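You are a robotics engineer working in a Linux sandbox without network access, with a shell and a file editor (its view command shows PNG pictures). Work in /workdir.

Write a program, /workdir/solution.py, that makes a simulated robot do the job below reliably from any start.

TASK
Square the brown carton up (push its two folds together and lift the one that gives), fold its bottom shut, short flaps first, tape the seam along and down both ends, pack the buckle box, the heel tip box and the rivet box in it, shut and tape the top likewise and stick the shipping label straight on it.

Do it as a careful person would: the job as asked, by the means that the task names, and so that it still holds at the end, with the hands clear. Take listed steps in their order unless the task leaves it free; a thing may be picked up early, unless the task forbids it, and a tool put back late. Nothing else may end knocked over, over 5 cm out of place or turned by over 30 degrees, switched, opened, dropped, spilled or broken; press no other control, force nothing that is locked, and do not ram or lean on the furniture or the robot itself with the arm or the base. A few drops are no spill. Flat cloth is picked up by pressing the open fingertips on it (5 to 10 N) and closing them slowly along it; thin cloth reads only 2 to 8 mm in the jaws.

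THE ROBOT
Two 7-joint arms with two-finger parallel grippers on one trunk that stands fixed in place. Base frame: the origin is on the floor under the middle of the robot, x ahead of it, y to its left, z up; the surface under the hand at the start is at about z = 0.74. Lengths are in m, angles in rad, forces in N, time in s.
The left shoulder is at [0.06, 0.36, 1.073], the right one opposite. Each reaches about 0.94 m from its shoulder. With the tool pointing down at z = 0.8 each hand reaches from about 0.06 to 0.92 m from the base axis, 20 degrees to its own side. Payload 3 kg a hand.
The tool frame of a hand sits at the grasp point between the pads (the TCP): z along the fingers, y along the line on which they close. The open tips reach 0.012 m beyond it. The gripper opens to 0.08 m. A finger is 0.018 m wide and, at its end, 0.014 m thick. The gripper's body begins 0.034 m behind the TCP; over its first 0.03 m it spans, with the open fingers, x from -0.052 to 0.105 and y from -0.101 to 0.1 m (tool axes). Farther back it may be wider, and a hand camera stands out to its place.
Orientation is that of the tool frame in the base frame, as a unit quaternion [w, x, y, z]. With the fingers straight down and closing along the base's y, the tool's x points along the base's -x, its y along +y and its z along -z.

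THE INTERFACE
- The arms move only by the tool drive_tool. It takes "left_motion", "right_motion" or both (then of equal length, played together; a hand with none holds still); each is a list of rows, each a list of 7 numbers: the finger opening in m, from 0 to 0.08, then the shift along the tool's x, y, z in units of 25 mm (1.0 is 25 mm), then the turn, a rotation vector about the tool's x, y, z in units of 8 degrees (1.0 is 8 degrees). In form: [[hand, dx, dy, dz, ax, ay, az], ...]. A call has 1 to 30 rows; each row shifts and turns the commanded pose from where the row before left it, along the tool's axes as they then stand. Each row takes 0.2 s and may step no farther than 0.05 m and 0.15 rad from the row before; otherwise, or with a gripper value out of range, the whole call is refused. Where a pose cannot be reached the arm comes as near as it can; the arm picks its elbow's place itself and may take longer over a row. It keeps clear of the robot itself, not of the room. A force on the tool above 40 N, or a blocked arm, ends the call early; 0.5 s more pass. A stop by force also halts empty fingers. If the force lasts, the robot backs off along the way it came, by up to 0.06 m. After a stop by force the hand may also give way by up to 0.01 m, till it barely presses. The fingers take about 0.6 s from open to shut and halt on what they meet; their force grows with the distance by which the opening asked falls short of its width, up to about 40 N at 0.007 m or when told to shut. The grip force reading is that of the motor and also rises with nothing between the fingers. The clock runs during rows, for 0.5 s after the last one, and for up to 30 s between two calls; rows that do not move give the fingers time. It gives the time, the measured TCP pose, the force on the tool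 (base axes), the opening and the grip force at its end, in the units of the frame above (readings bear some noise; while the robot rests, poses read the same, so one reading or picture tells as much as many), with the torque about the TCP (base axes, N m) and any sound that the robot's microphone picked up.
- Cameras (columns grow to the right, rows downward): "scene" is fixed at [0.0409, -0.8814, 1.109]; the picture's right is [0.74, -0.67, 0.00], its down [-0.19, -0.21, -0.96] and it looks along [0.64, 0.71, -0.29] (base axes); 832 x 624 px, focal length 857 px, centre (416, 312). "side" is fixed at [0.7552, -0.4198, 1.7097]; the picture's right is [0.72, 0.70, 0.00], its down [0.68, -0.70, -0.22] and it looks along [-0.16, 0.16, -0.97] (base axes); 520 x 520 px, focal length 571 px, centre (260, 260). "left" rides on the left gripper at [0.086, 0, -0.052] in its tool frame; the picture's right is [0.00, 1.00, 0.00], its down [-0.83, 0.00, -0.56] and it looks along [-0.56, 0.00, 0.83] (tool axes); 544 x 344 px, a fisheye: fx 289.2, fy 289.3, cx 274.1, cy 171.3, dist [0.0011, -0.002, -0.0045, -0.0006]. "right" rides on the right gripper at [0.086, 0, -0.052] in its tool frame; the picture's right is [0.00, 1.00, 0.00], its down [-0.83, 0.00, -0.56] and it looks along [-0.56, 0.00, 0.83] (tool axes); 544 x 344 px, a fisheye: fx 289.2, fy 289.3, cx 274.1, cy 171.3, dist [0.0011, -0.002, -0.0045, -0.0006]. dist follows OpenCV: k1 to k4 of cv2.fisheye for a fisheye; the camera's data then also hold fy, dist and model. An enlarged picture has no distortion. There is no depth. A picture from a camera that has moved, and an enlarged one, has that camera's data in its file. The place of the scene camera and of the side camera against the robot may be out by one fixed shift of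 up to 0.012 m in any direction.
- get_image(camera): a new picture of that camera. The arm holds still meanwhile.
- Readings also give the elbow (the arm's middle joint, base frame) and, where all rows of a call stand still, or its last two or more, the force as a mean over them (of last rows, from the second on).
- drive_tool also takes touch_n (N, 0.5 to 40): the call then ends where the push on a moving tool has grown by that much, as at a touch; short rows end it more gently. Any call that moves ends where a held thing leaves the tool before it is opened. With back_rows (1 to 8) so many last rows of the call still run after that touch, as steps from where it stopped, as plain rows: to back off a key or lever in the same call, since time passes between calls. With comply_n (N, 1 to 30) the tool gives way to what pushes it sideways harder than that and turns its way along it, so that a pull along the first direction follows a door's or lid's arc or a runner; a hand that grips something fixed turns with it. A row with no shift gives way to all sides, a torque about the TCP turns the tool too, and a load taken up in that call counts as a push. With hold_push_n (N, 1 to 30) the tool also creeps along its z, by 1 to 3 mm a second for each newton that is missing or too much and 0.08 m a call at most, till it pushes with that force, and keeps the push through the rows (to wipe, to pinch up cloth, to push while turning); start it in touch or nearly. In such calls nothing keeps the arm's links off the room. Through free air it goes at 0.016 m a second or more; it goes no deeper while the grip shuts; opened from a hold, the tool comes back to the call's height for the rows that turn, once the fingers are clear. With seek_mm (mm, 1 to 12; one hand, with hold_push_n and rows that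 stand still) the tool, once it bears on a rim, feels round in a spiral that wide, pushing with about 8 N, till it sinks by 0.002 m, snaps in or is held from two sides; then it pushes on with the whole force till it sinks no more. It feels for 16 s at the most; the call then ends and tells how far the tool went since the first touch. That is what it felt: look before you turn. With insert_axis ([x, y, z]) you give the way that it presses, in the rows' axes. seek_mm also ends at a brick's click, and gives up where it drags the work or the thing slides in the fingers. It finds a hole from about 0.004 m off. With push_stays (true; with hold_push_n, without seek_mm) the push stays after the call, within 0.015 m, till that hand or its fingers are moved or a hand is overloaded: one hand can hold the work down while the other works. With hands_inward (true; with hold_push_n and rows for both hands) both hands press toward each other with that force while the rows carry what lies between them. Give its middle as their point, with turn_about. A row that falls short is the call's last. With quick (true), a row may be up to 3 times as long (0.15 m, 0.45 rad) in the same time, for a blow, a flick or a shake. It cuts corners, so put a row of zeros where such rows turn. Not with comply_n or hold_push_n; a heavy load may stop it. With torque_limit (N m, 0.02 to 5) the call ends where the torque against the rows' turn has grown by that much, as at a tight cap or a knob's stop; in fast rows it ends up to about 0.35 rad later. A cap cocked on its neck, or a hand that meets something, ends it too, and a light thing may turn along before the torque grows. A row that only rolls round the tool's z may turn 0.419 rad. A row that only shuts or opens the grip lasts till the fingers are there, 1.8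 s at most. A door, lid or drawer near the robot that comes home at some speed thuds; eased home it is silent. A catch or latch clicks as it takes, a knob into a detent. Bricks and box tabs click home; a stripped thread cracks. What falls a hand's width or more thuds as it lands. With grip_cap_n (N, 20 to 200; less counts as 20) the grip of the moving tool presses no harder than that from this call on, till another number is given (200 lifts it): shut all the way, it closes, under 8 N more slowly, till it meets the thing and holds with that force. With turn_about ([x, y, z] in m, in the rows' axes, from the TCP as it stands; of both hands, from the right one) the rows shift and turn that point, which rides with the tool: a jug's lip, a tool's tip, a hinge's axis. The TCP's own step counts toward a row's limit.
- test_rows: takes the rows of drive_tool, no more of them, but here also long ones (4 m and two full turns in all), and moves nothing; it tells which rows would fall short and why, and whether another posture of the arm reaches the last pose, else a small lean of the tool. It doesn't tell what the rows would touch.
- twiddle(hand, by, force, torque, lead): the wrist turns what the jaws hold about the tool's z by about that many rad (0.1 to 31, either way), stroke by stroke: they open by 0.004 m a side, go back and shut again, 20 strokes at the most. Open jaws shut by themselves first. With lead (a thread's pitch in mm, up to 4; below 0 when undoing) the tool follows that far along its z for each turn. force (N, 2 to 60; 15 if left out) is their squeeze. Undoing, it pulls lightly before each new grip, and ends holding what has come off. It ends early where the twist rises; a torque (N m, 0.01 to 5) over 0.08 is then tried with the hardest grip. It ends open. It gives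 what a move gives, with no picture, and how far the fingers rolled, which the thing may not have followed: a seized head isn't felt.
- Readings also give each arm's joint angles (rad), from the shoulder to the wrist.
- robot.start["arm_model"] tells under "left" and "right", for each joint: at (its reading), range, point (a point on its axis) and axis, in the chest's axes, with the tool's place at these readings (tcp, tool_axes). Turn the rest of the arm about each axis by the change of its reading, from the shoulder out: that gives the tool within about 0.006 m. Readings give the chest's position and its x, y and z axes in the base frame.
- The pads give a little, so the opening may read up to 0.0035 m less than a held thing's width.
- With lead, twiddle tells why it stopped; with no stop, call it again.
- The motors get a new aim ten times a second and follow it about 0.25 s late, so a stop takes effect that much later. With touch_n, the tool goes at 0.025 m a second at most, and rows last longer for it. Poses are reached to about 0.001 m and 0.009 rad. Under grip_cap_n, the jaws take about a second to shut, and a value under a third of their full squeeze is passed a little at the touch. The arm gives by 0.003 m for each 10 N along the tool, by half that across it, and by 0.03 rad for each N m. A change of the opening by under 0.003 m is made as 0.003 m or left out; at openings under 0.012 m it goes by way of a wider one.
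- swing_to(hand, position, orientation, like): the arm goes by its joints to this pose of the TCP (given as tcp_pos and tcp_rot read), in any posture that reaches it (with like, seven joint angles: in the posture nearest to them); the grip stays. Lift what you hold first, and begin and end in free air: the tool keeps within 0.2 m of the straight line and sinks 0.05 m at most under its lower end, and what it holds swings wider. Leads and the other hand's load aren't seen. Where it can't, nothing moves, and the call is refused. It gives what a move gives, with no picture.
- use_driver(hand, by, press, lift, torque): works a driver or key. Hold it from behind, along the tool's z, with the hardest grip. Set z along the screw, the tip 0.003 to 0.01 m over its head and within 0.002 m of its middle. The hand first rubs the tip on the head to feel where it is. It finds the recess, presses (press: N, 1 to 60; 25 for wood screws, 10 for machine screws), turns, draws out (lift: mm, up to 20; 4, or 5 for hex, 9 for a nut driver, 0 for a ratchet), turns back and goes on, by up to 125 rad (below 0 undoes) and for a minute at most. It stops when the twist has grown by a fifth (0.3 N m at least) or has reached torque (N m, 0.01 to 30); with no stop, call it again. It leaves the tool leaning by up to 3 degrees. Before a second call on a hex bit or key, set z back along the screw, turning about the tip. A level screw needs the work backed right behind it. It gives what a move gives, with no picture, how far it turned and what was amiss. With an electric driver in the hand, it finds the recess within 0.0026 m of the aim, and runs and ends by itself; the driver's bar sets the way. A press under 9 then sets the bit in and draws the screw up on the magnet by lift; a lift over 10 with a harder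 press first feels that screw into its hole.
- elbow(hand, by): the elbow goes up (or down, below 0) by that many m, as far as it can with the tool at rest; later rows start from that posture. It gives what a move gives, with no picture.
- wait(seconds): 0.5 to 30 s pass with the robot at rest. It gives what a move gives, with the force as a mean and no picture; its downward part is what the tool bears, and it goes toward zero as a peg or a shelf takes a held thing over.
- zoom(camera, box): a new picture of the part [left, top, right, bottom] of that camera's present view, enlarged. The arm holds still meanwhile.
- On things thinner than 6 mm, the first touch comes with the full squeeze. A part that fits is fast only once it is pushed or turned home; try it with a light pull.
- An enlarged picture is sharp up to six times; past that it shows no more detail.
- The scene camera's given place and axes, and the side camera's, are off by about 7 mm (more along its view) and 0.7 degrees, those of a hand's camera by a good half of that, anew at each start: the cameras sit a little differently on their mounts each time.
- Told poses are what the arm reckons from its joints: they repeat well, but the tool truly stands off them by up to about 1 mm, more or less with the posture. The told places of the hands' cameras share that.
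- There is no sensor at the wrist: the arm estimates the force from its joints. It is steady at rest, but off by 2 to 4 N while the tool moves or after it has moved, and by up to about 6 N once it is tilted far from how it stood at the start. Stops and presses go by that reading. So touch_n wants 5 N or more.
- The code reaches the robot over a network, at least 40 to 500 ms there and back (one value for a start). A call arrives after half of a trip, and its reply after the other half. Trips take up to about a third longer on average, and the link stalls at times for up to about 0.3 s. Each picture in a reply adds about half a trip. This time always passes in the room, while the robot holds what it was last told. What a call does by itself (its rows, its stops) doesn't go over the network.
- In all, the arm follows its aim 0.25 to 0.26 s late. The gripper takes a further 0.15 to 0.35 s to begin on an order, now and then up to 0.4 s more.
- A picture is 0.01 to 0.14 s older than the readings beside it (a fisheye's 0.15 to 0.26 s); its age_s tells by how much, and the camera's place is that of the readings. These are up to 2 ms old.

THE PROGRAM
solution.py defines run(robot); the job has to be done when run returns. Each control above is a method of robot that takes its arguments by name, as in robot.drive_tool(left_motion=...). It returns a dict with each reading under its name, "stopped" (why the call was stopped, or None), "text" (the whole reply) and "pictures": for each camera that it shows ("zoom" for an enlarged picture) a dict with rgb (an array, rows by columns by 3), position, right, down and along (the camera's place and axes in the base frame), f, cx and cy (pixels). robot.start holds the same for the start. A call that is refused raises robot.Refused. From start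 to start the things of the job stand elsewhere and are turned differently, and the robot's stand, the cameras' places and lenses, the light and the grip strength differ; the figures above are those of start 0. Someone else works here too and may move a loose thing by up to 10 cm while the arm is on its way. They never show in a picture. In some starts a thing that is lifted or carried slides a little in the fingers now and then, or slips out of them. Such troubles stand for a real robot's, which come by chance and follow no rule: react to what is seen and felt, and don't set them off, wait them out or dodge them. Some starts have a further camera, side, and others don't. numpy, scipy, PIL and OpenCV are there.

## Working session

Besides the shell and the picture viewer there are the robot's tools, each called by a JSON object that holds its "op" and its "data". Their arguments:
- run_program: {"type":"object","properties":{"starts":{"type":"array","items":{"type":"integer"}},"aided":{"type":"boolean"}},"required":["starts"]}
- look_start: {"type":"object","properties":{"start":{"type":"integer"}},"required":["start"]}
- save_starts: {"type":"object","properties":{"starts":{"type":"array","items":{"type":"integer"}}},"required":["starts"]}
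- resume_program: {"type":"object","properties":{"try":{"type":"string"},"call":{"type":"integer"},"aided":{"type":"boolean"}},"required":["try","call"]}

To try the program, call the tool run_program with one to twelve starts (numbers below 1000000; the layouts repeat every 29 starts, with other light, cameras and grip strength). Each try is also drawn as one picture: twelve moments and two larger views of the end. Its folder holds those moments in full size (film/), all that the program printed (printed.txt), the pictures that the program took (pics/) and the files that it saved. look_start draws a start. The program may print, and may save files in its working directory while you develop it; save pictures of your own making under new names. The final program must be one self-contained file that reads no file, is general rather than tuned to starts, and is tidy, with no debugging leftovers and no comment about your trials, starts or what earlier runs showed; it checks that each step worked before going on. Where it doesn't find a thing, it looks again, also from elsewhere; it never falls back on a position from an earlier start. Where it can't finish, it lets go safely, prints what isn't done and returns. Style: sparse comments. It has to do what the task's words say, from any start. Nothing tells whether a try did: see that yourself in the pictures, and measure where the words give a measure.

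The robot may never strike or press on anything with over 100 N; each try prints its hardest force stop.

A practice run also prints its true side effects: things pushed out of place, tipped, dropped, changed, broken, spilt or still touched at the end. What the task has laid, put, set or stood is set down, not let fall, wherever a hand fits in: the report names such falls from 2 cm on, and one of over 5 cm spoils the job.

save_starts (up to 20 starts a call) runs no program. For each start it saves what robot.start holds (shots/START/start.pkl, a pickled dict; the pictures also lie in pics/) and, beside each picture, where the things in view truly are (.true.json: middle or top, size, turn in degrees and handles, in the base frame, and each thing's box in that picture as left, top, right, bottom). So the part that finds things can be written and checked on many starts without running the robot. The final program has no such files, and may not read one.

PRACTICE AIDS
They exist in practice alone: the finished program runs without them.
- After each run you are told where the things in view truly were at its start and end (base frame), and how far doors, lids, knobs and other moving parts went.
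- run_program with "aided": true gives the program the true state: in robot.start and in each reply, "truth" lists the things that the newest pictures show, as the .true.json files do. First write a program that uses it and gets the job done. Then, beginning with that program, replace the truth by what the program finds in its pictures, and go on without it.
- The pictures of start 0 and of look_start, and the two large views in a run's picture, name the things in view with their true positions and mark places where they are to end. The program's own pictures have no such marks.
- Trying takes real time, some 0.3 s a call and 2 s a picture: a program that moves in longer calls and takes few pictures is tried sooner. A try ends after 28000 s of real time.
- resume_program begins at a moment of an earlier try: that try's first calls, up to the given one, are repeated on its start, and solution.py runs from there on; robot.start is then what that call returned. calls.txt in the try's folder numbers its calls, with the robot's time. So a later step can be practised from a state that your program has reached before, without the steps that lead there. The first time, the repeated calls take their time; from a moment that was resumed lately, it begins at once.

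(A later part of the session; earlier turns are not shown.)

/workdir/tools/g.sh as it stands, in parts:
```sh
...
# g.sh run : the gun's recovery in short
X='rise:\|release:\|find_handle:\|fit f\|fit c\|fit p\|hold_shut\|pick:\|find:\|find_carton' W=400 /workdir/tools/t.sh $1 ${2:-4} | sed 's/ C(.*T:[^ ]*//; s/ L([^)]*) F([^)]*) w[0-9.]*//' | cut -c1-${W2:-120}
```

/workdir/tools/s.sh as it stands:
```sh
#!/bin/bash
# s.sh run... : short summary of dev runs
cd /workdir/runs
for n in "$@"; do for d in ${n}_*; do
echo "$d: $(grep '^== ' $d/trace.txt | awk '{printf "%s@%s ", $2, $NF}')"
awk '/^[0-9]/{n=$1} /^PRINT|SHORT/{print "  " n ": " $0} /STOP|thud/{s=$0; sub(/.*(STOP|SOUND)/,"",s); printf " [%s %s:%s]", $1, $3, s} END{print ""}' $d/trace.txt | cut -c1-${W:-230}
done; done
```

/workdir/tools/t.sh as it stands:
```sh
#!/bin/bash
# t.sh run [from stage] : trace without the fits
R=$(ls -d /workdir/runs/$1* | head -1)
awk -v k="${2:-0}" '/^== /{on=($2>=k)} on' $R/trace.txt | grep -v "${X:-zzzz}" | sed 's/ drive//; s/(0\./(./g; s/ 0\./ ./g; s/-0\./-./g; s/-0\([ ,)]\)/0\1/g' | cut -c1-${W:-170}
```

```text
truly, parts that move: brown carton back bottom flap turns from 90 (shut) to 0 (open) degrees: 0 at the start, -1.9 to 90.3 on the way, 90 at the end; brown carton back wall turns from 90 (shut) to 0 (open) degrees: 178 at the start, 45.9 to 178 on the way, 90.4 at the end; brown carton front bottom flap turns from 90 (shut) to 0 (open) degrees: 0 at the start, -0.8 to 90.3 on the way, 90 at the end; brown carton right bottom flap turns from 90 (shut) to 0 (open) degrees: -0 at the start, -0 to 112.3 on the way, 89.7 at the end; brown carton left bottom flap turns from 90 (shut) to 0 (open) degrees: 0 at the start, 0 to 110.3 on the way, 89.7 at the end; brown carton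 left wall turns from 90 (shut) to 0 (open) degrees: 2 at the start, 2 to 134.1 on the way, 89.6 at the end; brown carton back top flap turns from 90 (shut) to 0 (open) degrees: 0 at the start, 0 to 90.3 on the way, 90.3 at the end; brown carton front top flap turns from 90 (shut) to 0 (open) degrees: 0 at the start, -0.7 to 90.3 on the way, 90.2 at the end

start 44: the program ran to its end; ended at 907 s after 438 calls; force stops 0; side effects: none; picture: runs/077_start44/film.png
truly, at the start (base frame, m): brown carton middle [0.494, -0.224, 0.742], turned -16.0 degrees; buckle box middle [0.452, 0.066, 0.766], turned -169.0 degrees; brown carton inside top [0.482, -0.264, 0.818], turned -16.0 degrees; heel tip box middle [0.436, 0.152, 0.767], turned -169.0 degrees; rivet box middle [0.42, 0.235, 0.764], turned -169.0 degrees; shipping label middle [0.708, 0.114, 0.815], turned -102.0 degrees; brown carton left bottom flap middle [0.442, -0.295, 0.748], turned to 0.0 degrees (shut 90.0, open 0.0); brown carton left wall middle [0.465, -0.215, 0.748], turned to 2.0 degrees (shut 90.0, open 0.0); brown carton front bottom flap middle [0.47, -0.307, 0.742], turned to 0.0 degrees (shut 90.0, open 0.0); brown carton left top flap middle [0.489, -0.136, 0.748], turned to 0.0 degrees (shut 90.0, open 0.0); brown carton front top flap middle [0.519, -0.141, 0.742], turned to 0.0 degrees (shut 90.0, open 0.0); order board middle [0.446, 0.151, 0.744], turned 101.0 degrees; brown carton back bottom flap middle [0.614, -0.349, 0.751], turned to 0.0 degrees (shut 90.0, open 0.0); brown carton back wall middle [0.638, -0.266, 0.751], turned to 178.0 degrees (shut 90.0, open 0.0); brown carton right bottom flap middle [0.644, -0.354, 0.744], turned to -0.0 degrees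 (shut 90.0, open 0.0); brown carton right wall middle [0.667, -0.275, 0.744], turned to 2.0 degrees (shut 90.0, open 0.0)
truly, at the end (base frame, m): brown carton middle [0.597, -0.245, 0.79], turned -168.0 degrees; buckle box middle [0.582, -0.171, 0.761], turned 103.0 degrees; brown carton inside top [0.581, -0.17, 0.748], turned -168.0 degrees; heel tip box middle [0.636, -0.158, 0.766], turned 102.0 degrees; rivet box middle [0.532, -0.179, 0.763], turned 103.0 degrees; shipping label middle [0.572, -0.132, 0.84], turned -78.0 degrees; red tape gun middle [0.527, -0.557, 0.769], turned 10.0 degrees; order board middle [0.446, 0.152, 0.744], turned 101.0 degrees; folded blue t-shirt middle [0.704, 0.588, 0.777], turned -89.0 degrees; folded blue t-shirt middle [0.711, 0.591, 0.757], turned -91.0 degrees
truly, parts that move: brown carton left bottom flap turns from 90 (shut) to 0 (open) degrees: 0 at the start, 0 to 108.7 on the way, 89.7 at the end; brown carton left wall turns from 90 (shut) to 0 (open) degrees: 2 at the start, 2 to 134.6 on the way, 89.6 at the end; brown carton front bottom flap turns from 90 (shut) to 0 (open) degrees: 0 at the start, -0.5 to 90.3 on the way, 90 at the end; brown carton left top flap turns from 90 (shut) to 0 (open) degrees: 0 at the start, -3 to 111.5 on the way, 89.9 at the end; brown carton front top flap turns from 90 (shut) to 0 (open) degrees: 0 at the start, -0.2 to 90.3 on the way, 90.2 at the end; brown carton back bottom flap turns from 90 (shut) to 0 (open) degrees: 0 at the start, -2 to 90.3 on the way, 90 at the end; brown carton back wall turns from 90 (shut) to 0 (open) degrees: 178 at the start, 45.4 to 178 on the way, 90.4 at the end; brown carton right bottom flap turns from 90 (shut) to 0 (open) degrees: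 -0 at the start, -0 to 115.3 on the way, 89.7 at the end
Trying again: a held thing slipped out

start 47: the program ran to its end; ended at 838 s after 413 calls; force stops 0; side effects: none; picture: runs/077_start47/film.png
truly, at the start (base frame, m): brown carton middle [0.51, -0.24, 0.742], turned -58.0 degrees; buckle box middle [0.471, 0.044, 0.766], turned 161.0 degrees; brown carton inside top [0.474, -0.263, 0.818], turned -58.0 degrees; heel tip box middle [0.499, 0.127, 0.767], turned 161.0 degrees; rivet box middle [0.526, 0.207, 0.764], turned 161.0 degrees; shipping label middle [0.689, 0.058, 0.815], turned -94.0 degrees; order board middle [0.508, 0.121, 0.744], turned 71.0 degrees; brown carton left bottom flap middle [0.424, -0.259, 0.748], turned to 0.0 degrees (shut 90.0, open 0.0); brown carton front bottom flap middle [0.437, -0.286, 0.742], turned to 0.0 degrees (shut 90.0, open 0.0); brown carton left wall middle [0.494, -0.215, 0.748], turned to 2.0 degrees (shut 90.0, open 0.0); brown carton back bottom flap middle [0.517, -0.413, 0.751], turned to 0.0 degrees (shut 90.0, open 0.0); brown carton back wall middle [0.59, -0.367, 0.751], turned to 178.0 degrees (shut 90.0, open 0.0); label feeder middle [0.726, 0.056, 0.777], turned -94.0 degrees; brown carton left top flap middle [0.563, -0.171, 0.748], turned to 0.0 degrees (shut 90.0, open 0.0); brown carton front top flap middle [0.583, -0.194, 0.742], turned to 0.0 degrees (shut 90.0, open 0.0); brown carton right bottom flap middle [0.537, -0.436, 0.744], turned to -0.0 degrees (shut 90.0, open 0.0)
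truly, at the end (base frame, m): brown carton middle [0.592, -0.244, 0.79], turned -167.0 degrees; buckle box middle [0.575, -0.171, 0.761], turned 103.0 degrees; brown carton inside top [0.575, -0.169, 0.748], turned -167.0 degrees; heel tip box middle [0.63, -0.158, 0.766], turned 103.0 degrees; rivet box middle [0.518, -0.184, 0.763], turned 103.0 degrees; shipping label middle [0.582, -0.13, 0.84], turned -77.0 degrees; red tape gun middle [0.565, -0.617, 0.769], turned -10.0 degrees; folded blue t-shirt middle [0.704, 0.538, 0.777], turned -89.0 degrees; folded blue t-shirt middle [0.711, 0.541, 0.757], turned -91.0 degrees; order board middle [0.508, 0.121, 0.744], turned 71.0 degrees; shirt board middle [0.69, 0.54, 0.744], turned -90.0 degrees
truly, parts that move: brown carton left bottom flap turns from 90 (shut) to 0 (open) degrees: 0 at the start, 0 to 108.7 on the way, 89.7 at the end; brown carton front bottom flap turns from 90 (shut) to 0 (open) degrees: 0 at the start, -0.7 to 90.2 on the way, 90 at the end; brown carton left wall turns from 90 (shut) to 0 (open) degrees: 2 at the start, 2 to 134.4 on the way, 89.5 at the end; brown carton back bottom flap turns from 90 (shut) to 0 (open) degrees: 0 at the start, -2 to 90.3 on the way, 90 at the end; brown carton back wall turns from 90 (shut) to 0 (open) degrees: 178 at the start, 45.6 to 178 on the way, 90.5 at the end; brown carton left top flap turns from 90 (shut) to 0 (open) degrees: 0 at the start, -3.4 to 110.8 on the way, 90 at the end; brown carton front top flap turns from 90 (shut) to 0 (open) degrees: 0 at the start, -0.5 to 90.3 on the way, 90.2 at the end; brown carton right bottom flap turns from 90 (shut) to 0 (open) degrees: -0 at the start, -0 to 113.5 on the way, 89.7 at the end
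```

```bash
cd /workdir; W=330 tools/s.sh 077 | grep -v 'SHORT [a-z ]*: row 1\[\[' | grep -v 'did not take' | cut -c1-260 | head -60
```

```text
077_start30: 0@0 1@6 2@54 3@76 4@116 5@186 6@209 7@302 8@342 9@409 10@437 end@447 
 [230 put_in:1638: heard: thud] [248 put_in:1626: row 3 (right hand): the held thing left the tool; the commanded pose i]  248: PRINT Trying again: a held thing slipped out
 [249 let_go:1169: row 22 (right hand): the force on the tool changed by as much as was a] [273 put_in:1638: heard: thud] [295 put_in:1638: heard: thud]
077_start31: 0@0 1@6 2@62 3@84 4@124 5@195 6@216 7@289 8@329 9@399 10@427 end@437 
 [238 put_in:1638: heard: thud] [260 put_in:1638: heard: thud] [282 put_in:1638: heard: thud]
077_start33: 0@0 1@6 2@53 3@75 4@116 5@180 6@201 7@275 8@315 9@381 10@407 end@417 

077_start35: 0@0 1@6 2@38 3@60 4@101 5@434 6@456 7@528 8@568 end@914 
 [893 put_gun:1049: row 5 (right hand): the force on the tool changed by as much as was as]  912: PRINT FAILED 8 tape_shut: Trouble('the tape would not stick') at tape_shut:1592

077_start37: 0@0 1@6 2@54 3@76 4@116 5@182 6@204 7@277 8@318 9@387 10@415 end@425 

077_start41: 0@0 1@6 2@38 3@60 4@100 5@161 6@182 7@255 8@295 9@358 10@386 end@396 

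077_start44: 0@0 1@6 2@47 3@69 4@110 5@177 6@199 7@293 8@333 9@398 10@428 end@438 
 [220 put_in:1638: heard: thud] [242 put_in:1638: heard: thud] [260 put_in:1626: row 3 (left hand): the held thing left the tool; the commanded pose is]  260: PRINT Trying again: a held thing slipped out

077_start47: 0@0 1@6 2@46 3@68 4@108 5@173 6@195 7@270 8@310 9@376 10@403 end@413 

077_start49: 0@0 1@6 2@37 3@59 4@100 5@167 6@190 7@266 8@306 9@374 10@400 end@410 

077_start50: 0@0 1@6 2@46 3@68 4@108 5@297 end@366 
 [123 pick:1035: row 4 (right hand): the held thing left the tool; the commanded pose i] [136 straighten:842: heard: thud]  136: PRINT Trying again: a held thing slipped out
  175:    SHORT right : row 6 (row 6: the arm is stretched; short by 0.012 m and 0.0 rad)[[-1.194, 1.208, 0.613, 0.435, 0.169, 1.866, 1.258]]
  212:    SHORT right : row 2 (row 2: the arm would meet the other arm; short by 0.003 m and 0.0 rad)[[-2.855, -0.869, 2.007, 1.696, 0.831, 1.185, -0.915]]
  214:    SHORT right : row 1 (row 1: the arm would meet the other arm; short by 0.046 m and 0.017 rad)[[-2.854, -0.867, 2.009, 1.696, 0.831, 1.185, -0.915]]
  214: PRINT Trying again: an arm fell short
  222:    SHORT right : row 5 (row 5: joint 1 at its end (1 is at the shoulder); short by 0.009 m and 0.052 rad)[[-2.857, -1.011, 1.618, 1.248, 0.911, 1.941, -0.3]]
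  226:    SHORT right : row 6 (row 6: joint 1 at its end (1 is at the shoulder); short by 0.011 m and 0.07 rad)[[-2.854, -0.998, 1.609, 1.419, 0.813, 1.569, -1.749]]
  309:    SHORT left h: row 12 (row 12: the arm would meet the other arm; short by 0.013 m and 0.14 rad)[[0.754, 0.635, 0.59, 1.744, -2.028, 1.541, 0.548]]
  309: PRINT Trying again: an arm fell short
  311:    SHORT left h: row 1 (row 1: the arm would meet the other arm; short by 0.01 m and 0.0 rad)[[0.754, 0.635, 0.59, 1.744, -2.028, 1.541, 0.548]]
  317:    SHORT left h: row 12 (row 12: the arm would meet the other arm; short by 0.011 m and 0.105 rad)[[0.698, 0.665, 0.661, 1.742, -2.072, 1.566, 0.552]]
  317: PRINT Trying again: an arm fell short
  326:    SHORT left h: row 12 (row 12: the arm would meet the other arm; short by 0.01 m and 0.105 rad)[[0.637, 0.705, 0.745, 1.742, -2.122, 1.618, 0.545]]
  326: PRINT Trying again: an arm fell short
  328:    SHORT left h: row 1 (row 1: the arm would meet the other arm; short by 0.01 m and 0.0 rad)[[0.634, 0.703, 0.745, 1.745, -2.124, 1.614, 0.546]]
  334:    SHORT left h: row 12 (row 12: the arm would meet the other arm; short by 0.013 m and 0.14 rad)[[0.627, 0.695, 0.754, 1.756, -2.115, 1.621, 0.494]]
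  334: PRINT Trying again: an arm fell short
  336:    SHORT left h: row 1 (row 1: the arm would meet the other arm; short by 0.01 m and 0.0 rad)[[0.627, 0.695, 0.754, 1.758, -2.115, 1.621, 0.494]]
  342:    SHORT left h: row 12 (row 12: the arm would meet the other arm; short by 0.012 m and 0.122 rad)[[0.611, 0.702, 0.771, 1.759, -2.129, 1.616, 0.52]]
  342: PRINT Trying again: an arm fell short
  344:    SHORT left h: row 1 (row 1: the arm would meet the other arm; short by 0.01 m and 0.0 rad)[[0.611, 0.7, 0.771, 1.759, -2.129, 1.616, 0.52]]
  350:    SHORT left h: row 12 (row 12: the arm would meet the other arm; short by 0.013 m and 0.14 rad)[[0.625, 0.698, 0.757, 1.754, -2.117, 1.621, 0.501]]
  350: PRINT Trying again: an arm fell short
  359:    SHORT left h: row 12 (row 12: the arm would meet the other arm; short by 0.011 m and 0.122 rad)[[0.623, 0.705, 0.761, 1.751, -2.129, 1.62, 0.531]]
  359: PRINT Trying again: an arm fell short
  366: PRINT FAILED 5 turn_over: Trouble('the carton could not be turned over') at turn_over:1442

077_start52: 0@0 1@6 2@56 3@78 4@118 5@183 6@205 7@278 8@318 9@430 10@458 end@468 
 [227 put_in:1638: heard: thud] [249 put_in:1638: heard: thud] [271 put_in:1638: heard: thud] [334 straighten:842: row 5 (right hand): the held thing left the tool; the commanded pose i]  334: PRINT Trying again: a held thing slipped out
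 [353 fetch_gun:1109: row 19 (right hand): the force on the tool changed by as much as was a]
077_start53: 0@0 1@6 2@45 3@67 4@108 5@175 6@197 7@271 8@311 9@380 10@409 end@419 
 [242 put_in:1638: heard: thud] [264 put_in:1638: heard: thud]
```

```bash
cd /workdir; W=200 tools/t.sh 077_start35 4 | grep 'far_end\|feel\|straighten\|PRINT\|==\|onto_seam' | sed 's/ L([^)]*) F([^)]*) w[0-9.]*//; s/ B:.*T:[^ ]*//' | head -44
```

```text
== 4 tape_shut after call 101
118 247s straighten:842 R(.758 -.345 1.097) F(-2 0 -4) w21.9 T0.12 G21 C(.602 -.247 .864) y15 t90 w90
119 251s straighten:842 R(.733 -.248 1.056) F(0 2 -5) w21.9 T0.35 G21 C(.602 -.246 .864) y15 t90 w90
120 254s far_end:850 R(.744 -.124 1.054) F(1 2 -4) w21.9 T0.15 G21 C(.602 -.246 .864) y15 t90 w90
121 255s feel:827 R(.742 -.125 1.053) F(1 1 -5) w21.9 T0.20 G21 C(.602 -.246 .864) y15 t90 w90
122 257s feel:831 R(.739 -.126 1.053) F(0 -1 -4) w21.9 T0.16 G21 C(.602 -.246 .864) y15 t90 w90
123 258s feel:831 R(.737 -.126 1.053) F(0 0 -2) w21.9 T0.09 G21 C(.602 -.246 .864) y15 t90 w90
124 260s feel:831 R(.736 -.127 1.053) F(2 0 -3) w21.9 T-.01 G21 C(.602 -.246 .864) y15 t90 w90
125 261s feel:831 R(.735 -.127 1.053) F(4 1 -3) w21.9 T-.31 G21 C(.602 -.246 .864) y15 t90 w90
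126 263s feel:831 R(.733 -.127 1.053) F(2 3 -4) w22.1 T-.39 G21 C(.602 -.246 .864) y15 t90 w90
127 264s feel:831 R(.731 -.128 1.053) F(3 2 -3) w22.1 T-.39 G21 C(.602 -.246 .864) y15 t90 w90
128 269s far_end:856 R(.733 -.128 1.111) F(-1 0 -5) w21.9 T0.20 G21 C(.602 -.246 .864) y15 t90 w90
129 272s far_end:860 R(.741 -.125 1.053) F(0 0 -2) w21.9 T0.13 G21 C(.602 -.246 .864) y15 t90 w90
130 278s far_end:856 R(.733 -.128 1.112) F(-1 0 -4) w21.9 T0.20 G21 C(.602 -.246 .864) y15 t90 w90
131 282s far_end:860 R(.740 -.126 1.053) F(0 0 -3) w21.9 T0.20 G21 C(.602 -.246 .864) y15 t90 w90
132 288s far_end:856 R(.732 -.128 1.112) F(2 -1 -4) w22.1 T-.01 G21 C(.602 -.246 .864) y15 t90 w90
133 292s far_end:860 R(.740 -.126 1.053) F(1 0 -2) w21.9 T0.12 G21 C(.602 -.246 .864) y15 t90 w90
PRINT Trying again: the tape did not take on the far end
172 359s straighten:842 R(.759 -.346 1.096) F(-2 -1 -6) w21.9 T0.24 G21 C(.601 -.244 .864) y15 t90 w90
173 363s straighten:842 R(.734 -.250 1.056) F(0 2 -6) w21.9 T0.27 G21 C(.601 -.244 .864) y15 t90 w90
174 366s far_end:850 R(.744 -.126 1.054) F(1 -1 -3) w21.9 T0.11 G21 C(.601 -.244 .864) y15 t90 w90
175 368s feel:827 R(.743 -.127 1.053) F(0 0 -4) w21.9 T0.16 G21 C(.601 -.244 .864) y15 t90 w90
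176 369s feel:831 R(.740 -.128 1.053) F(1 0 -6) w21.9 T0.21 G21 C(.601 -.244 .864) y15 t90 w90
177 370s feel:831 R(.738 -.128 1.054) F(-1 1 -7) w21.9 T0.29 G21 C(.601 -.244 .864) y15 t90 w90
178 372s feel:831 R(.737 -.128 1.053) F(-1 -1 -5) w21.9 T0.20 G21 C(.601 -.244 .864) y15 t90 w90
179 373s feel:831 R(.736 -.128 1.053) F(1 -2 -6) w21.9 T-.06 G21 C(.601 -.244 .864) y15 t90 w90
180 375s feel:831 R(.734 -.129 1.053) F(2 0 -4) w21.9 T-.33 G21 C(.601 -.244 .864) y15 t90 w90
181 376s feel:831 R(.734 -.129 1.053) F(2 1 -4) w21.9 T-.33 G21 C(.601 -.244 .864) y15 t90 w90
182 378s feel:831 R(.732 -.130 1.053) F(3 0 -4) w22.1 T-.39 G21 C(.601 -.244 .864) y15 t90 w90
183 379s feel:831 R(.730 -.130 1.053) F(3 2 -3) w22.1 T-.38 G21 C(.601 -.244 .864) y15 t90 w90
184 381s feel:831 R(.729 -.130 1.054) F(3 2 -3) w22.4 T-.35 G22 C(.601 -.244 .864) y15 t90 w90
185 385s far_end:856 R(.730 -.130 1.111) F(-1 0 -3) w21.9 T0.11 G21 C(.601 -.244 .864) y15 t90 w90
186 389s far_end:860 R(.738 -.128 1.053) F(0 0 -3) w21.9 T0.08 G21 C(.601 -.244 .864) y15 t90 w90
187 395s far_end:856 R(.730 -.131 1.112) F(1 1 -3) w22.1 T-.04 G21 C(.601 -.244 .864) y15 t90 w90
188 398s far_end:860 R(.738 -.129 1.053) F(1 1 -3) w21.9 T0.11 G21 C(.601 -.244 .864) y15 t90 w90
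189 404s far_end:856 R(.730 -.131 1.112) F(1 0 -4) w22.4 T-.08 G21 C(.601 -.244 .864) y15 t90 w90
190 408s far_end:860 R(.737 -.128 1.053) F(2 2 -4) w21.9 T-.03 G21 C(.601 -.244 .864) y15 t90 w90
PRINT Trying again: the tape did not take on the far end
228 474s straighten:842 R(.756 -.345 1.096) F(0 1 -3) w21.9 T0.19 G21 C(.600 -.243 .864) y14 t90 w90
229 478s straighten:842 R(.730 -.248 1.055) F(-1 0 -3) w21.9 T0.25 G21 C(.600 -.243 .864) y14 t90 w90
230 481s far_end:850 R(.741 -.123 1.054) F(-1 0 -4) w21.9 T0.20 G21 C(.600 -.243 .864) y14 t90 w90
231 483s feel:827 R(.742 -.127 1.053) F(1 1 -4) w21.9 T0.17 G21 C(.600 -.243 .864) y14 t90 w90
232 484s feel:831 R(.738 -.127 1.053) F(1 1 -5) w21.9 T0.23 G21 C(.600 -.243 .864) y14 t90 w90
233 486s feel:831 R(.737 -.128 1.053) F(0 1 -5) w21.9 T0.16 G21 C(.600 -.243 .864) y14 t90 w90
```

```bash
cd /workdir; ls; wc -l src/*.py; cat build.sh
```

```text
__pycache__
build.sh
dev
pics
runs
shots
solution.py
src
start0
tools
v
  284 src/a_core.py
  240 src/b_sight.py
  177 src/c_things.py
   85 src/d_poses.py
  123 src/d_tape.py
  269 src/e_job.py
  265 src/f_square.py
  150 src/g_shut.py
  158 src/h_pack.py
 1751 total
#!/bin/bash
# build.sh [last stage] [run stage] : development build; build.sh final
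cd /workdir
if [ "$1" = final ]; then cat src/*.py > solution.py; python3 -m py_compile solution.py; exit; fi
python3 - "$@" <<'PY'
import sys,glob,base64,pickle
a=sys.argv[1:]; s=''.join(open(f).read() for f in sorted(glob.glob('src/*.py')))+open('dev/log.py').read()
s+=f"LAST = {int(a[0]) if a else 99}\n"
if len(a)>1:
    b=open(f'runs/{a[1]}/state_{int(a[2]):02d}.pkl','rb').read(); b=pickle.dumps((int(a[3]),*pickle.loads(b)[1:])) if len(a)>3 else b; s+=f"RESUME = {base64.b64encode(b)!r}\n"; print('resume',a[1],'call',pickle.loads(b)[1])
else: s+="RESUME = None\n"
open('solution.py','w').write(s); compile(s,'solution.py','exec')
PY
```

```bash
cd /workdir; cat src/a_core.py
```

```text
"""Sets up a flat carton, tapes its bottom, packs three boxes, tapes its top and labels it."""
from collections import namedtuple
from contextlib import suppress

import cv2
import numpy as np
from scipy.optimize import least_squares
from scipy.spatial.transform import Rotation

X, Y, Z = np.eye(3)
DOWN = np.diag([-1.0, 1.0, -1.0])
TABLE = 0.74
SHOULDER = {'left': np.array([0.06, 0.36, 1.073]), 'right': np.array([0.06, -0.36, 1.073])}
SIDE = {'left': 1, 'right': -1}
USUAL = {'left': [0.6, 0.0, 0.1, 1.9, 0.0, 1.2, -0.1], 'right': [-0.1, 0.0, -0.1, 2.2, 0.0, 1.0, 0.1]}
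LENS = np.array([0.086, 0.0, -0.052])
LENS_TILT = 34.0
TIP = 0.012
REACH = 0.7


class Trouble(Exception):
    """A step did not come out as it should."""


class Short(Trouble):
    """An arm has not reached its pose."""


class Slipped(Trouble):
    """A held thing has left the fingers."""


# ---------------------------------------------------------------- geometry

def vec(*a):
    return np.array(a, float)


def unit(v):
    return np.asarray(v, float) / np.linalg.norm(v)


def sin(deg):
    return np.sin(np.radians(deg))


def cos(deg):
    return np.cos(np.radians(deg))


def wrap(deg, period=360):
    return (deg + period / 2) % period - period / 2


def bearing(v):
    return np.degrees(np.arctan2(v[1], v[0]))


def heading(deg):
    return vec(cos(deg), sin(deg), 0)


def at(p, z):
    return vec(p[0], p[1], z)


def span(a, b):
    return np.linalg.norm(np.subtract(a[:2], b[:2]))


def rot(axis, deg):
    return Rotation.from_rotvec(unit(axis) * np.radians(deg)).as_matrix()


def rotvec(R):
    return Rotation.from_matrix(R).as_rotvec()


def turned(v):
    return Rotation.from_rotvec(v).as_matrix()


def tool(fingers, camera):
    """Tool axes with the fingers along one direction and the camera toward another."""
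    z = unit(fingers)
    x = unit(camera - z * (camera @ z))
    return np.column_stack([x, np.cross(z, x), z])


def steps(a, b, size):
    return np.linspace(a, b, int(np.ceil(abs(b - a) / size)) + 1)[1:]


def lean_and_roll(hand, p, R):
    """Splits tool axes into a lean from the vertical and a roll within the wrist's range."""
    axis = np.cross(-Z, R[:, 2])
    size = np.linalg.norm(axis)
    lean = axis * np.arctan2(size, -R[2, 2]) / size if size > 1e-9 else np.zeros(3)
    roll = bearing((turned(-lean) @ R @ DOWN)[:, 0])
    middle = bearing(p - SHOULDER[hand]) - 45 * SIDE[hand]
    return lean, middle + wrap(roll - middle)


# ---------------------------------------------------------------- arms

Pose = namedtuple('Pose', 'p R w step about', defaults=(None, None, None, 0.048, np.zeros(3)))
Pose.__doc__ = 'A way point: place, axes, opening, length of a row, and the point of the tool that moves straight.'
STILL = [Pose()] * 3


def stretch(hand, pose):
    """How far the arm is stretched in a pose, as the wrist's distance from the shoulder."""
    z = pose.R[:, 2]
    arm = pose.p - 0.207 * z - SHOULDER[hand]
    return np.hypot(arm @ z, np.linalg.norm(np.cross(arm, z)) - 0.088)


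def first_reached(hand, poses):
    return next((pose for pose in poses if stretch(hand, pose) < REACH), poses[-1])


class Arms:
    """Plays way points on the two arms and keeps their latest readings."""

    def __init__(self, robot):
        self.robot = robot
        self.reply = robot.start
        self.aim = {h: Pose(*self.pose(h), min(self.width(h), 0.08)) for h in SIDE}

    def pose(self, hand):
        w, x, y, z = self.reply[hand + '_tcp_rot']
        return np.array(self.reply[hand + '_tcp_pos']), Rotation.from_quat([x, y, z, w]).as_matrix()

    def width(self, hand):
        return self.reply[hand + '_width']

    def force(self, hand):
        return np.array(self.reply[hand + '_contact_force'])

    def torque(self, hand):
        return np.array(self.reply[hand + '_ft_torque'])

    def holds(self, hand):
        return self.aim[hand].w == 0 and self.width(hand) > 0.0015

    def heard(self, sound):
        return any(line.startswith('heard') and sound in line for line in self.reply['text'].splitlines())

    def wait(self, seconds):
        self.reply = self.robot.wait(seconds=seconds)

    @staticmethod
    def leg(hand, a, b):
        """The way from pose a to pose b as a function of its fraction, and the rows that it takes."""
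        lean_a, roll_a = lean_and_roll(hand, a.p, a.R)
        lean_b, roll_b = lean_and_roll(hand, b.p, b.R)
        if abs(wrap(roll_b - roll_a)) < 30:
            roll_b = roll_a + wrap(roll_b - roll_a)

        def way(f):
            R = turned(lean_a + (lean_b - lean_a) * f) @ rot(Z, roll_a + (roll_b - roll_a) * f) @ DOWN
            return Pose((a.p + a.R @ b.about) * (1 - f) + (b.p + b.R @ b.about) * f - R @ b.about, R, b.w)

        pairs = [(way(f), way(f + 0.01)) for f in (0, 0.25, 0.5, 0.75, 0.99)]
        rows = max(max(np.linalg.norm(q.p - p.p) / b.step, np.linalg.norm(rotvec(p.R.T @ q.R)) / 0.14) for p, q in pairs)
        return way, max(1, int(np.ceil(rows * 100 - 1e-6)))

    def move(self, left=(), right=(), **options):
        """Takes each hand through its way points, leg by leg together. Returns why it stopped, if it did."""
        plans = {h: [way] if isinstance(way, Pose) else list(way) for h, way in zip(SIDE, (left, right)) if len(way)}
        rows = {h: [self.aim[h]] for h in plans}
        for k in range(max(map(len, plans.values()))):
            legs = {}
            for h, plan in plans.items():
                last = rows[h][-1]
                goal = plan[k] if k < len(plan) else Pose()
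                legs[h] = self.leg(h, last, Pose(*(a if b is None else b for a, b in zip(last, goal))))
            count = max(n for _, n in legs.values())
            for h, (way, _) in legs.items():
                rows[h] += [way((i + 1) / count) for i in range(count)]
        for first in range(0, len(rows[h]) - 1, 30):
            stopped = self.play({h: poses[first:first + 31] for h, poses in rows.items()}, options)
            if stopped:
                return stopped
        return None

    def play(self, rows, options):
        motion = {}
        for h, poses in rows.items():
            motion[h + '_motion'] = [
                [float(b.w), *(a.R.T @ (b.p - a.p) / 0.025).tolist(), *(rotvec(a.R.T @ b.R) / np.radians(8)).tolist()]
                for a, b in zip(poses, poses[1:])]
        self.reply = self.robot.drive_tool(**motion, **options)
        stopped = self.reply['stopped']
        self.aim.update({h: poses[-1] for h, poses in rows.items()})
        if stopped:
            self.realign(SIDE, 0, 0)
            if 'left the tool' in stopped:
                raise Slipped('a held thing slipped out')
            if 'touch_n' not in options:
                raise Trouble('an arm was blocked')
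        elif self.realign(rows, 0.022, 0.12):
            raise Short('an arm fell short')
        return stopped

    def realign(self, hands, distance, angle):
        """Rows are relative, so a hand that is too far off its aim takes its measured pose for it. Tells if any was."""
        off = [h for h in hands if np.linalg.norm(self.lag(h)) >= distance
               or np.linalg.norm(rotvec(self.pose(h)[1].T @ self.aim[h].R)) >= angle]
        self.aim.update({h: Pose(*self.pose(h), self.aim[h].w) for h in off})
        return bool(off)

    def one(self, hand, *way, **options):
        return self.move(**{hand: way}, **options)

    def both(self, way_of, **options):
        return self.move(**{hand: way_of(hand) for hand in SIDE}, **options)

    def shifted(self, hand, by, **more):
        return Pose(self.aim[hand].p + by, **more)

    def lag(self, hand):
        return self.aim[hand].p - self.pose(hand)[0]

    def bear(self, force, **ways):
        """Pushes each hand on along its way, by two centimetres at the most, till it bears with a force."""
        gone = 0
        while (missing := force + np.mean([self.force(hand) @ way for hand, way in ways.items()])) > 1.5:
            if gone > 0.02:
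                raise Trouble('the carton is not where it was seen')
            by = np.clip(0.0005 * missing, 0.0012, 0.004)
            self.move(**{hand: self.shifted(hand, way * by) for hand, way in ways.items()})
            gone += by

    def raise_elbow(self, hand):
        """Brings an elbow that has drifted sideways back up, so that each step begins from a like posture."""
        p, R = self.pose(hand)
        plane = np.cross(p - 0.207 * R[:, 2] - SHOULDER[hand], self.reply[hand + '_elbow'] - SHOULDER[hand])
        if abs(unit(plane)[2]) > 0.3:
            with suppress(self.robot.Refused):
                self.reply = self.robot.elbow(hand=hand, by=0.3)

    def is_wound_up(self, hand):
        ends = np.transpose(self.robot.start['arm_model'][hand]['range'])
        return np.abs(ends - self.reply[hand + '_joint angles']).min() < 0.05

    def swing(self, hand, pose):
        """Takes an arm by its joints to a pose, in its usual posture."""
        x, y, z, w = Rotation.from_matrix(pose.R).as_quat().tolist()
        with suppress(self.robot.Refused):
            self.reply = self.robot.swing_to(hand=hand, position=pose.p.tolist(), orientation=[w, x, y, z], like=USUAL[hand])

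    def pinch(self, hand, force):
        """Shuts the fingers and returns how wide the thing between them is."""
        self.one(hand, Pose(w=0.0), grip_cap_n=force)
        self.one(hand, Pose())
        return self.width(hand)


def view_pose(lens, azimuth, pitch):
    """Tool pose that puts the hand's camera at a place, looking along an azimuth and pitched below level."""
    R = rot(Z, azimuth) @ rot(Y, pitch - 90 + LENS_TILT) @ DOWN
    return Pose(lens - R @ LENS, R)


def view_of(hand, target, distance, azimuth, pitch):
    """A pose for looking at a target, drawn toward the shoulder where the arm would not reach."""
    lens = target - distance * (heading(azimuth) * cos(pitch) - Z * sin(pitch))
    while True:
        sight = target - lens
        pose = view_pose(lens, bearing(sight), bearing((span(target, lens), -sight[2])))
        if stretch(hand, pose) < REACH:
            return pose
        lens = lens + unit(SHOULDER[hand] - lens) * 0.01


def kept_aside(hand, pose, y):
    """The pose shifted, if need be, so that the hand and wrist stay on their own side of a line."""
    tips = np.array([[x, side, z] for x, side, z in ((0, 0.105, -0.035), (0, 0.105, -0.11), (0.06, 0.06, -0.22))])
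    points = pose.p + np.vstack([tips * (a, b, 1) for a in (-1, 1) for b in (-1, 1)]) @ pose.R.T
    return pose._replace(p=pose.p + Y * SIDE[hand] * max(0, 0.035 - np.min((points[:, 1] - y) * SIDE[hand])))
```

```bash
cd /workdir; cat src/d_poses.py src/d_tape.py
```

```text
# ---------------------------------------------------------------- hand poses at the carton

class Carton:
    """Where the standing carton is: its middle, the directions along and across it, and its flaps' angles."""

    def __init__(self, values, level):
        self.middle = at(values, level)
        self.yaw = values[2]
        self.along, self.across = heading(self.yaw), heading(self.yaw + 90)
        self.long_flaps, self.short_flaps = values[4::2], values[5::2]

    def point(self, along=0.0, across=0.0, up=0.0):
        return self.middle + self.along * along + self.across * across + Z * up

    def hinge(self, kind, out):
        return self.middle + out * ((SHORT if kind == 'long' else LONG) + BOARD / 2) + Z * HINGE[kind]


def edge_on(point, out, lean, w, camera=1, step=0.048):
    """Both fingertips' edges at a point of a face that looks outward; the camera outward, or inward."""
    R = tool(-Z * cos(lean) - out * sin(lean), out * camera)
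    return Pose(point - R @ vec(-0.009 * camera, 0, TIP), R, w, step)


def flap_axes(out, angle):
    return Z * cos(angle) - out * sin(angle), out * cos(angle) + Z * sin(angle)


def on_short_flap(box, out, angle, gap=0.0):
    """Shut fingers bearing on the outer face of a short flap that is folded in by an angle."""
    flap, face = flap_axes(out, angle)
    lean = np.interp(angle, [100, 150], [45, 30])
    fingers = -Z * cos(lean) - out * sin(lean)
    R = tool(fingers, box.across)
    side = R[:, 1] * np.sign(R[:, 1] @ out)
    bulge = max(-(fingers * TIP + side * 0.014) @ face, -(fingers * TIP - side * 0.014) @ face,
                -(side * 0.026 - fingers * 0.022) @ face)
    radius = np.interp(angle, [60, 100], [0.055, 0.04])
    return Pose(box.hinge('short', out) + flap * radius + face * (0.002 + bulge + gap) + box.across * 0.025, R, 0.0)


def on_long_flap(box, out, angle, gap=0.0):
    flap, face = flap_axes(out, angle)
    pose = edge_on(box.hinge('long', out) + flap * 0.062 + face * (0.002 + gap), out, 45, 0.04)
    return pose._replace(p=pose.p + face * 0.018 * max(0, -pose.R[:, 0] @ face))


def on_both_long_flaps(box, angle, press=0.0):
    """A left fingertip on each long flap, near the robot's end of the seam."""
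    R = first_reached('left', [Pose(box.point(-0.06, 0, 0.15), tool(box.along * sin(lean) - Z * cos(lean), -box.along))
                               for lean in range(0, 25, 3)]).R
    tips = box.point(-0.06, 0, HINGE['long'] + 0.06 * cos(angle) + 0.002 - press)
    opening = np.clip(2 * (SHORT + BOARD / 2 - 0.06 * sin(angle)), 0, 0.08)
    return Pose(tips - R[:, 2] * TIP - Z * 0.009 * R[2, 0], R, opening)


def carried(hold, point, to, turn, step=0.03):
    """The pose that takes a point held from a pose to another place, turned."""
    return Pose(to + turn @ (hold.p - point), turn @ hold.R, None, step, hold.R.T @ (point - hold.p))


def on_long_wall(hand, point, yaw, roll, gap, step=0.048):
    """A level hand with both fingertips on a long wall, across from a point within the carton."""
    across = heading(yaw + 90)
    out = across * SIDE[hand]
    return Pose(point + out * (SHORT + BOARD + TIP + gap), rot(across, roll) @ tool(-out, Z), 0.04, step)


def gun_grip(place):
    return Pose(at(place, GUN_LEVEL) + rot(Z, place[2]) @ GRIP, rot(Z, place[2]) @ DOWN, 0.06)


def within_reach(point, fingers, camera, w):
    """The right hand at a point, its roll kept within the wrist's range, leaning toward the shoulder where reach asks it."""
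    outward = bearing(point - SHOULDER['right'])
    camera = heading(outward + 225 + np.clip(wrap(bearing(camera) - outward - 225), -158, 158))
    return first_reached('right', [Pose(point + Z * 0.012 * lean, tool(fingers + heading(outward) * lean, camera), w)
                                   for lean in np.arange(0, 0.6, 0.05)])


def label_grip(tip, ahead, pitch, w=None, step=0.048):
    R = tool(ahead * cos(pitch) - Z * sin(pitch), np.cross(Z, ahead))
    return Pose(tip - R[:, 2] * TIP, R, w, step)



# ---------------------------------------------------------------- one pass of tape

class Taping:
    """The right hand takes the tape gun over the carton, from the far end to the near one, while the left holds it."""

    def __init__(self, arms, box):
        self.arms, self.box = arms, box
        self.along, self.across = box.along, box.across
        self.lever = ROLLER - GRIP

    def axes(self, tilt):
        nose = self.along * cos(tilt) - Z * sin(tilt)
        return np.column_stack([nose, np.cross(nose, self.across), -self.across])

    def give(self, tilt, normal):
        """How far the roller gives way for each newton, as wrist and jaws yield most across the handle."""
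        lever = unit(self.axes(tilt) @ self.lever)
        return 0.00185 * normal - 0.0015 * lever * (lever @ normal)

    def on(self, point, tilt, normal=Z, force=0.0, step=0.005):
        """The gun with its handle tilted up from the seam and its roller pushed on a point."""
        axes = self.axes(tilt)
        roller = point + normal * ROLLER_RADIUS - self.give(tilt, normal) * force
        return Pose(roller - axes @ self.lever, axes @ DOWN, None, step, DOWN @ self.lever)

    def go(self, *way):
        self.arms.one('right', *way)

    def roller(self):
        p, R = self.arms.pose('right')
        return p + R @ DOWN @ self.lever

    def feel(self, point, tilt, normal, least=3):
        """Feels for a face with the roller, by force and torque or the jaws' give, and returns where it is."""
        arms = self.arms

        def load():
            return np.concatenate([arms.force('right'), arms.torque('right') / 0.06])

        self.go(self.on(point + normal * 0.006, tilt, normal, step=0.003), *STILL)
        free, width = load(), arms.width('right')
        newton = np.concatenate([normal, np.cross(self.roller() - arms.pose('right')[0], normal) / 0.06])
        for depth in np.arange(-0.002, 0.022, 0.0015):
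            self.go(self.on(point - normal * depth, tilt, normal, step=0.003), *STILL)
            push = (load() - free) @ newton / (newton @ newton)
            if push > least or arms.width('right') > width + 0.0004:
                return point - normal * (depth - max(push, least) * self.give(tilt, normal) @ normal)
        raise Trouble('the roller did not meet the carton')

    def straighten(self):
        """Hangs the gun nose down and pushes it against the carton's side, which undoes any droop in the jaws."""
        side = self.box.point(0.075, TABLE - GUN_LEVEL - SHORT - BOARD, 0.005)
        way = ((0.11, 0.04, 0.03), (0.1, 0, 0.03), (0.01, 0, 0.015), (-0.003, 0, 0.004), (-0.003, 0, 0.004),
               (0.01, 0, 0.01))
        self.go(Pose(at(self.arms.aim['right'].p, 0.96), step=0.02),
                *(self.on(side - self.across * gap + Z * up, 92, self.along, step=step) for gap, up, step in way))

    def far_end(self):
        """Rolls the tape up the far end, till it is heard to come off the roll. Returns where that corner was felt."""
        along = self.along
        far = self.box.point(LONG + BOARD, 0, TOP)
        clear = far + along * 0.008 - Z * TAB
        self.go(self.on(far + along * 0.012 - self.across * 0.113 - Z * 0.02, 92, along, step=0.02),
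                self.on(clear + along * 0.008, 92, along, step=0.02), self.on(clear, 92, along, step=0.004), *STILL)
        sag = clear + along * ROLLER_RADIUS - self.roller()
        far = self.feel(far + sag - Z * TAB, 92, along) + Z * TAB
        weak_jaws = self.arms.reply['right_grasp_force'] < 30
        for force in vec(5.8, 8, 10) + 3 * weak_jaws:
            self.go(self.on(far - Z * TAB, 92, along, force, 0.002), Pose(), self.on(far, 92, along, force),
                    self.on(far + Z * 0.003, 92, unit(along + Z)))
            if self.arms.heard('rip'):
                return far
            self.go(self.on(far + along * 0.004, 92, along), self.on(far + along * 0.004 - Z * TAB, 92, along))
        raise Trouble('the tape did not take on the far end')

    def onto_seam(self, far):
        """Comes down behind the far corner, where the long flaps begin, and starts along the seam."""
        first = far - self.along * 0.011
        self.go(self.on(first + Z * 0.012, 84))
        self.lever = self.lever + X * (self.feel(first + Z * 0.003, 84, Z, 5)[2] - far[2])
        self.go(self.on(first, 84, Z, 9, 0.002), self.on(far - self.along * 0.065, 100, Z, 8))
        if self.arms.force('right') @ self.along > 8 or self.arms.width('right') > 0.025:
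            raise Trouble('the roller is caught')

    def near_end(self, near):
        """Rolls the tape down the near end with the handle almost level, where the jaws bear the push best."""
        out = -self.along
        first = near - Z * 0.006
        self.go(self.on(near, 42, Z, 6.5), self.on(near, 42, unit(Z + out), 1), self.on(near + out * 0.003, 42, out),
                self.on(first + out * 0.008, 8, out, step=0.012))
        first = self.feel(first, 8, out)
        end = at(first, near[2] - TAB)
        self.go(self.on(first, 8, out, 7, 0.002), self.on(end + Z * 0.003, 8, out, 10, 0.004))
        return end

    def cut(self, end):
        self.go(self.on(end, 45, -self.along, 2, 0.012))
        for force in np.arange(4, 11, 1.5):
            self.go(self.on(end, 58, -self.along, force, 0.004), Pose())
            if self.arms.heard('snap'):
                return

    def run(self):
        arms, along, across = self.arms, self.along, self.across
        self.straighten()
        far = self.far_end()
        self.onto_seam(far)
        near = far - along * 2 * (LONG + BOARD)
        arms.one('left', arms.shifted('left', Z * 0.03, step=0.01), arms.shifted('left', Z * 0.08 + across * 0.2))
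        self.go(self.on(near + along * 0.09, 75, Z, 8), self.on(near + along * 0.022, 42, Z, 6.5))
        press = Pose(self.box.point(0.01, 0.045, TOP + 0.01), tool(-Z * cos(20) - across * sin(20), -along), 0.0)
        arms.one('left', press._replace(p=press.p + Z * 0.05 + across * 0.12), Pose(press.p + Z * 0.018),
                 press._replace(step=0.004))
        arms.bear(20, left=-Z)
        end = self.near_end(near)
        self.cut(end)
        self.go(self.on(end - along * 0.022, 58, -along, step=0.008),
                self.on(end - along * 0.022 + Z * 0.015 - across * 0.15, 58, -along, step=0.02))
        arms.one('left', arms.shifted('left', Z * 0.03, step=0.01), arms.shifted('left', Z * 0.11 + across * 0.12))
        self.go(self.on(far - along * 0.16 + Z * 0.02 - across * 0.25, 62, step=0.025))
```

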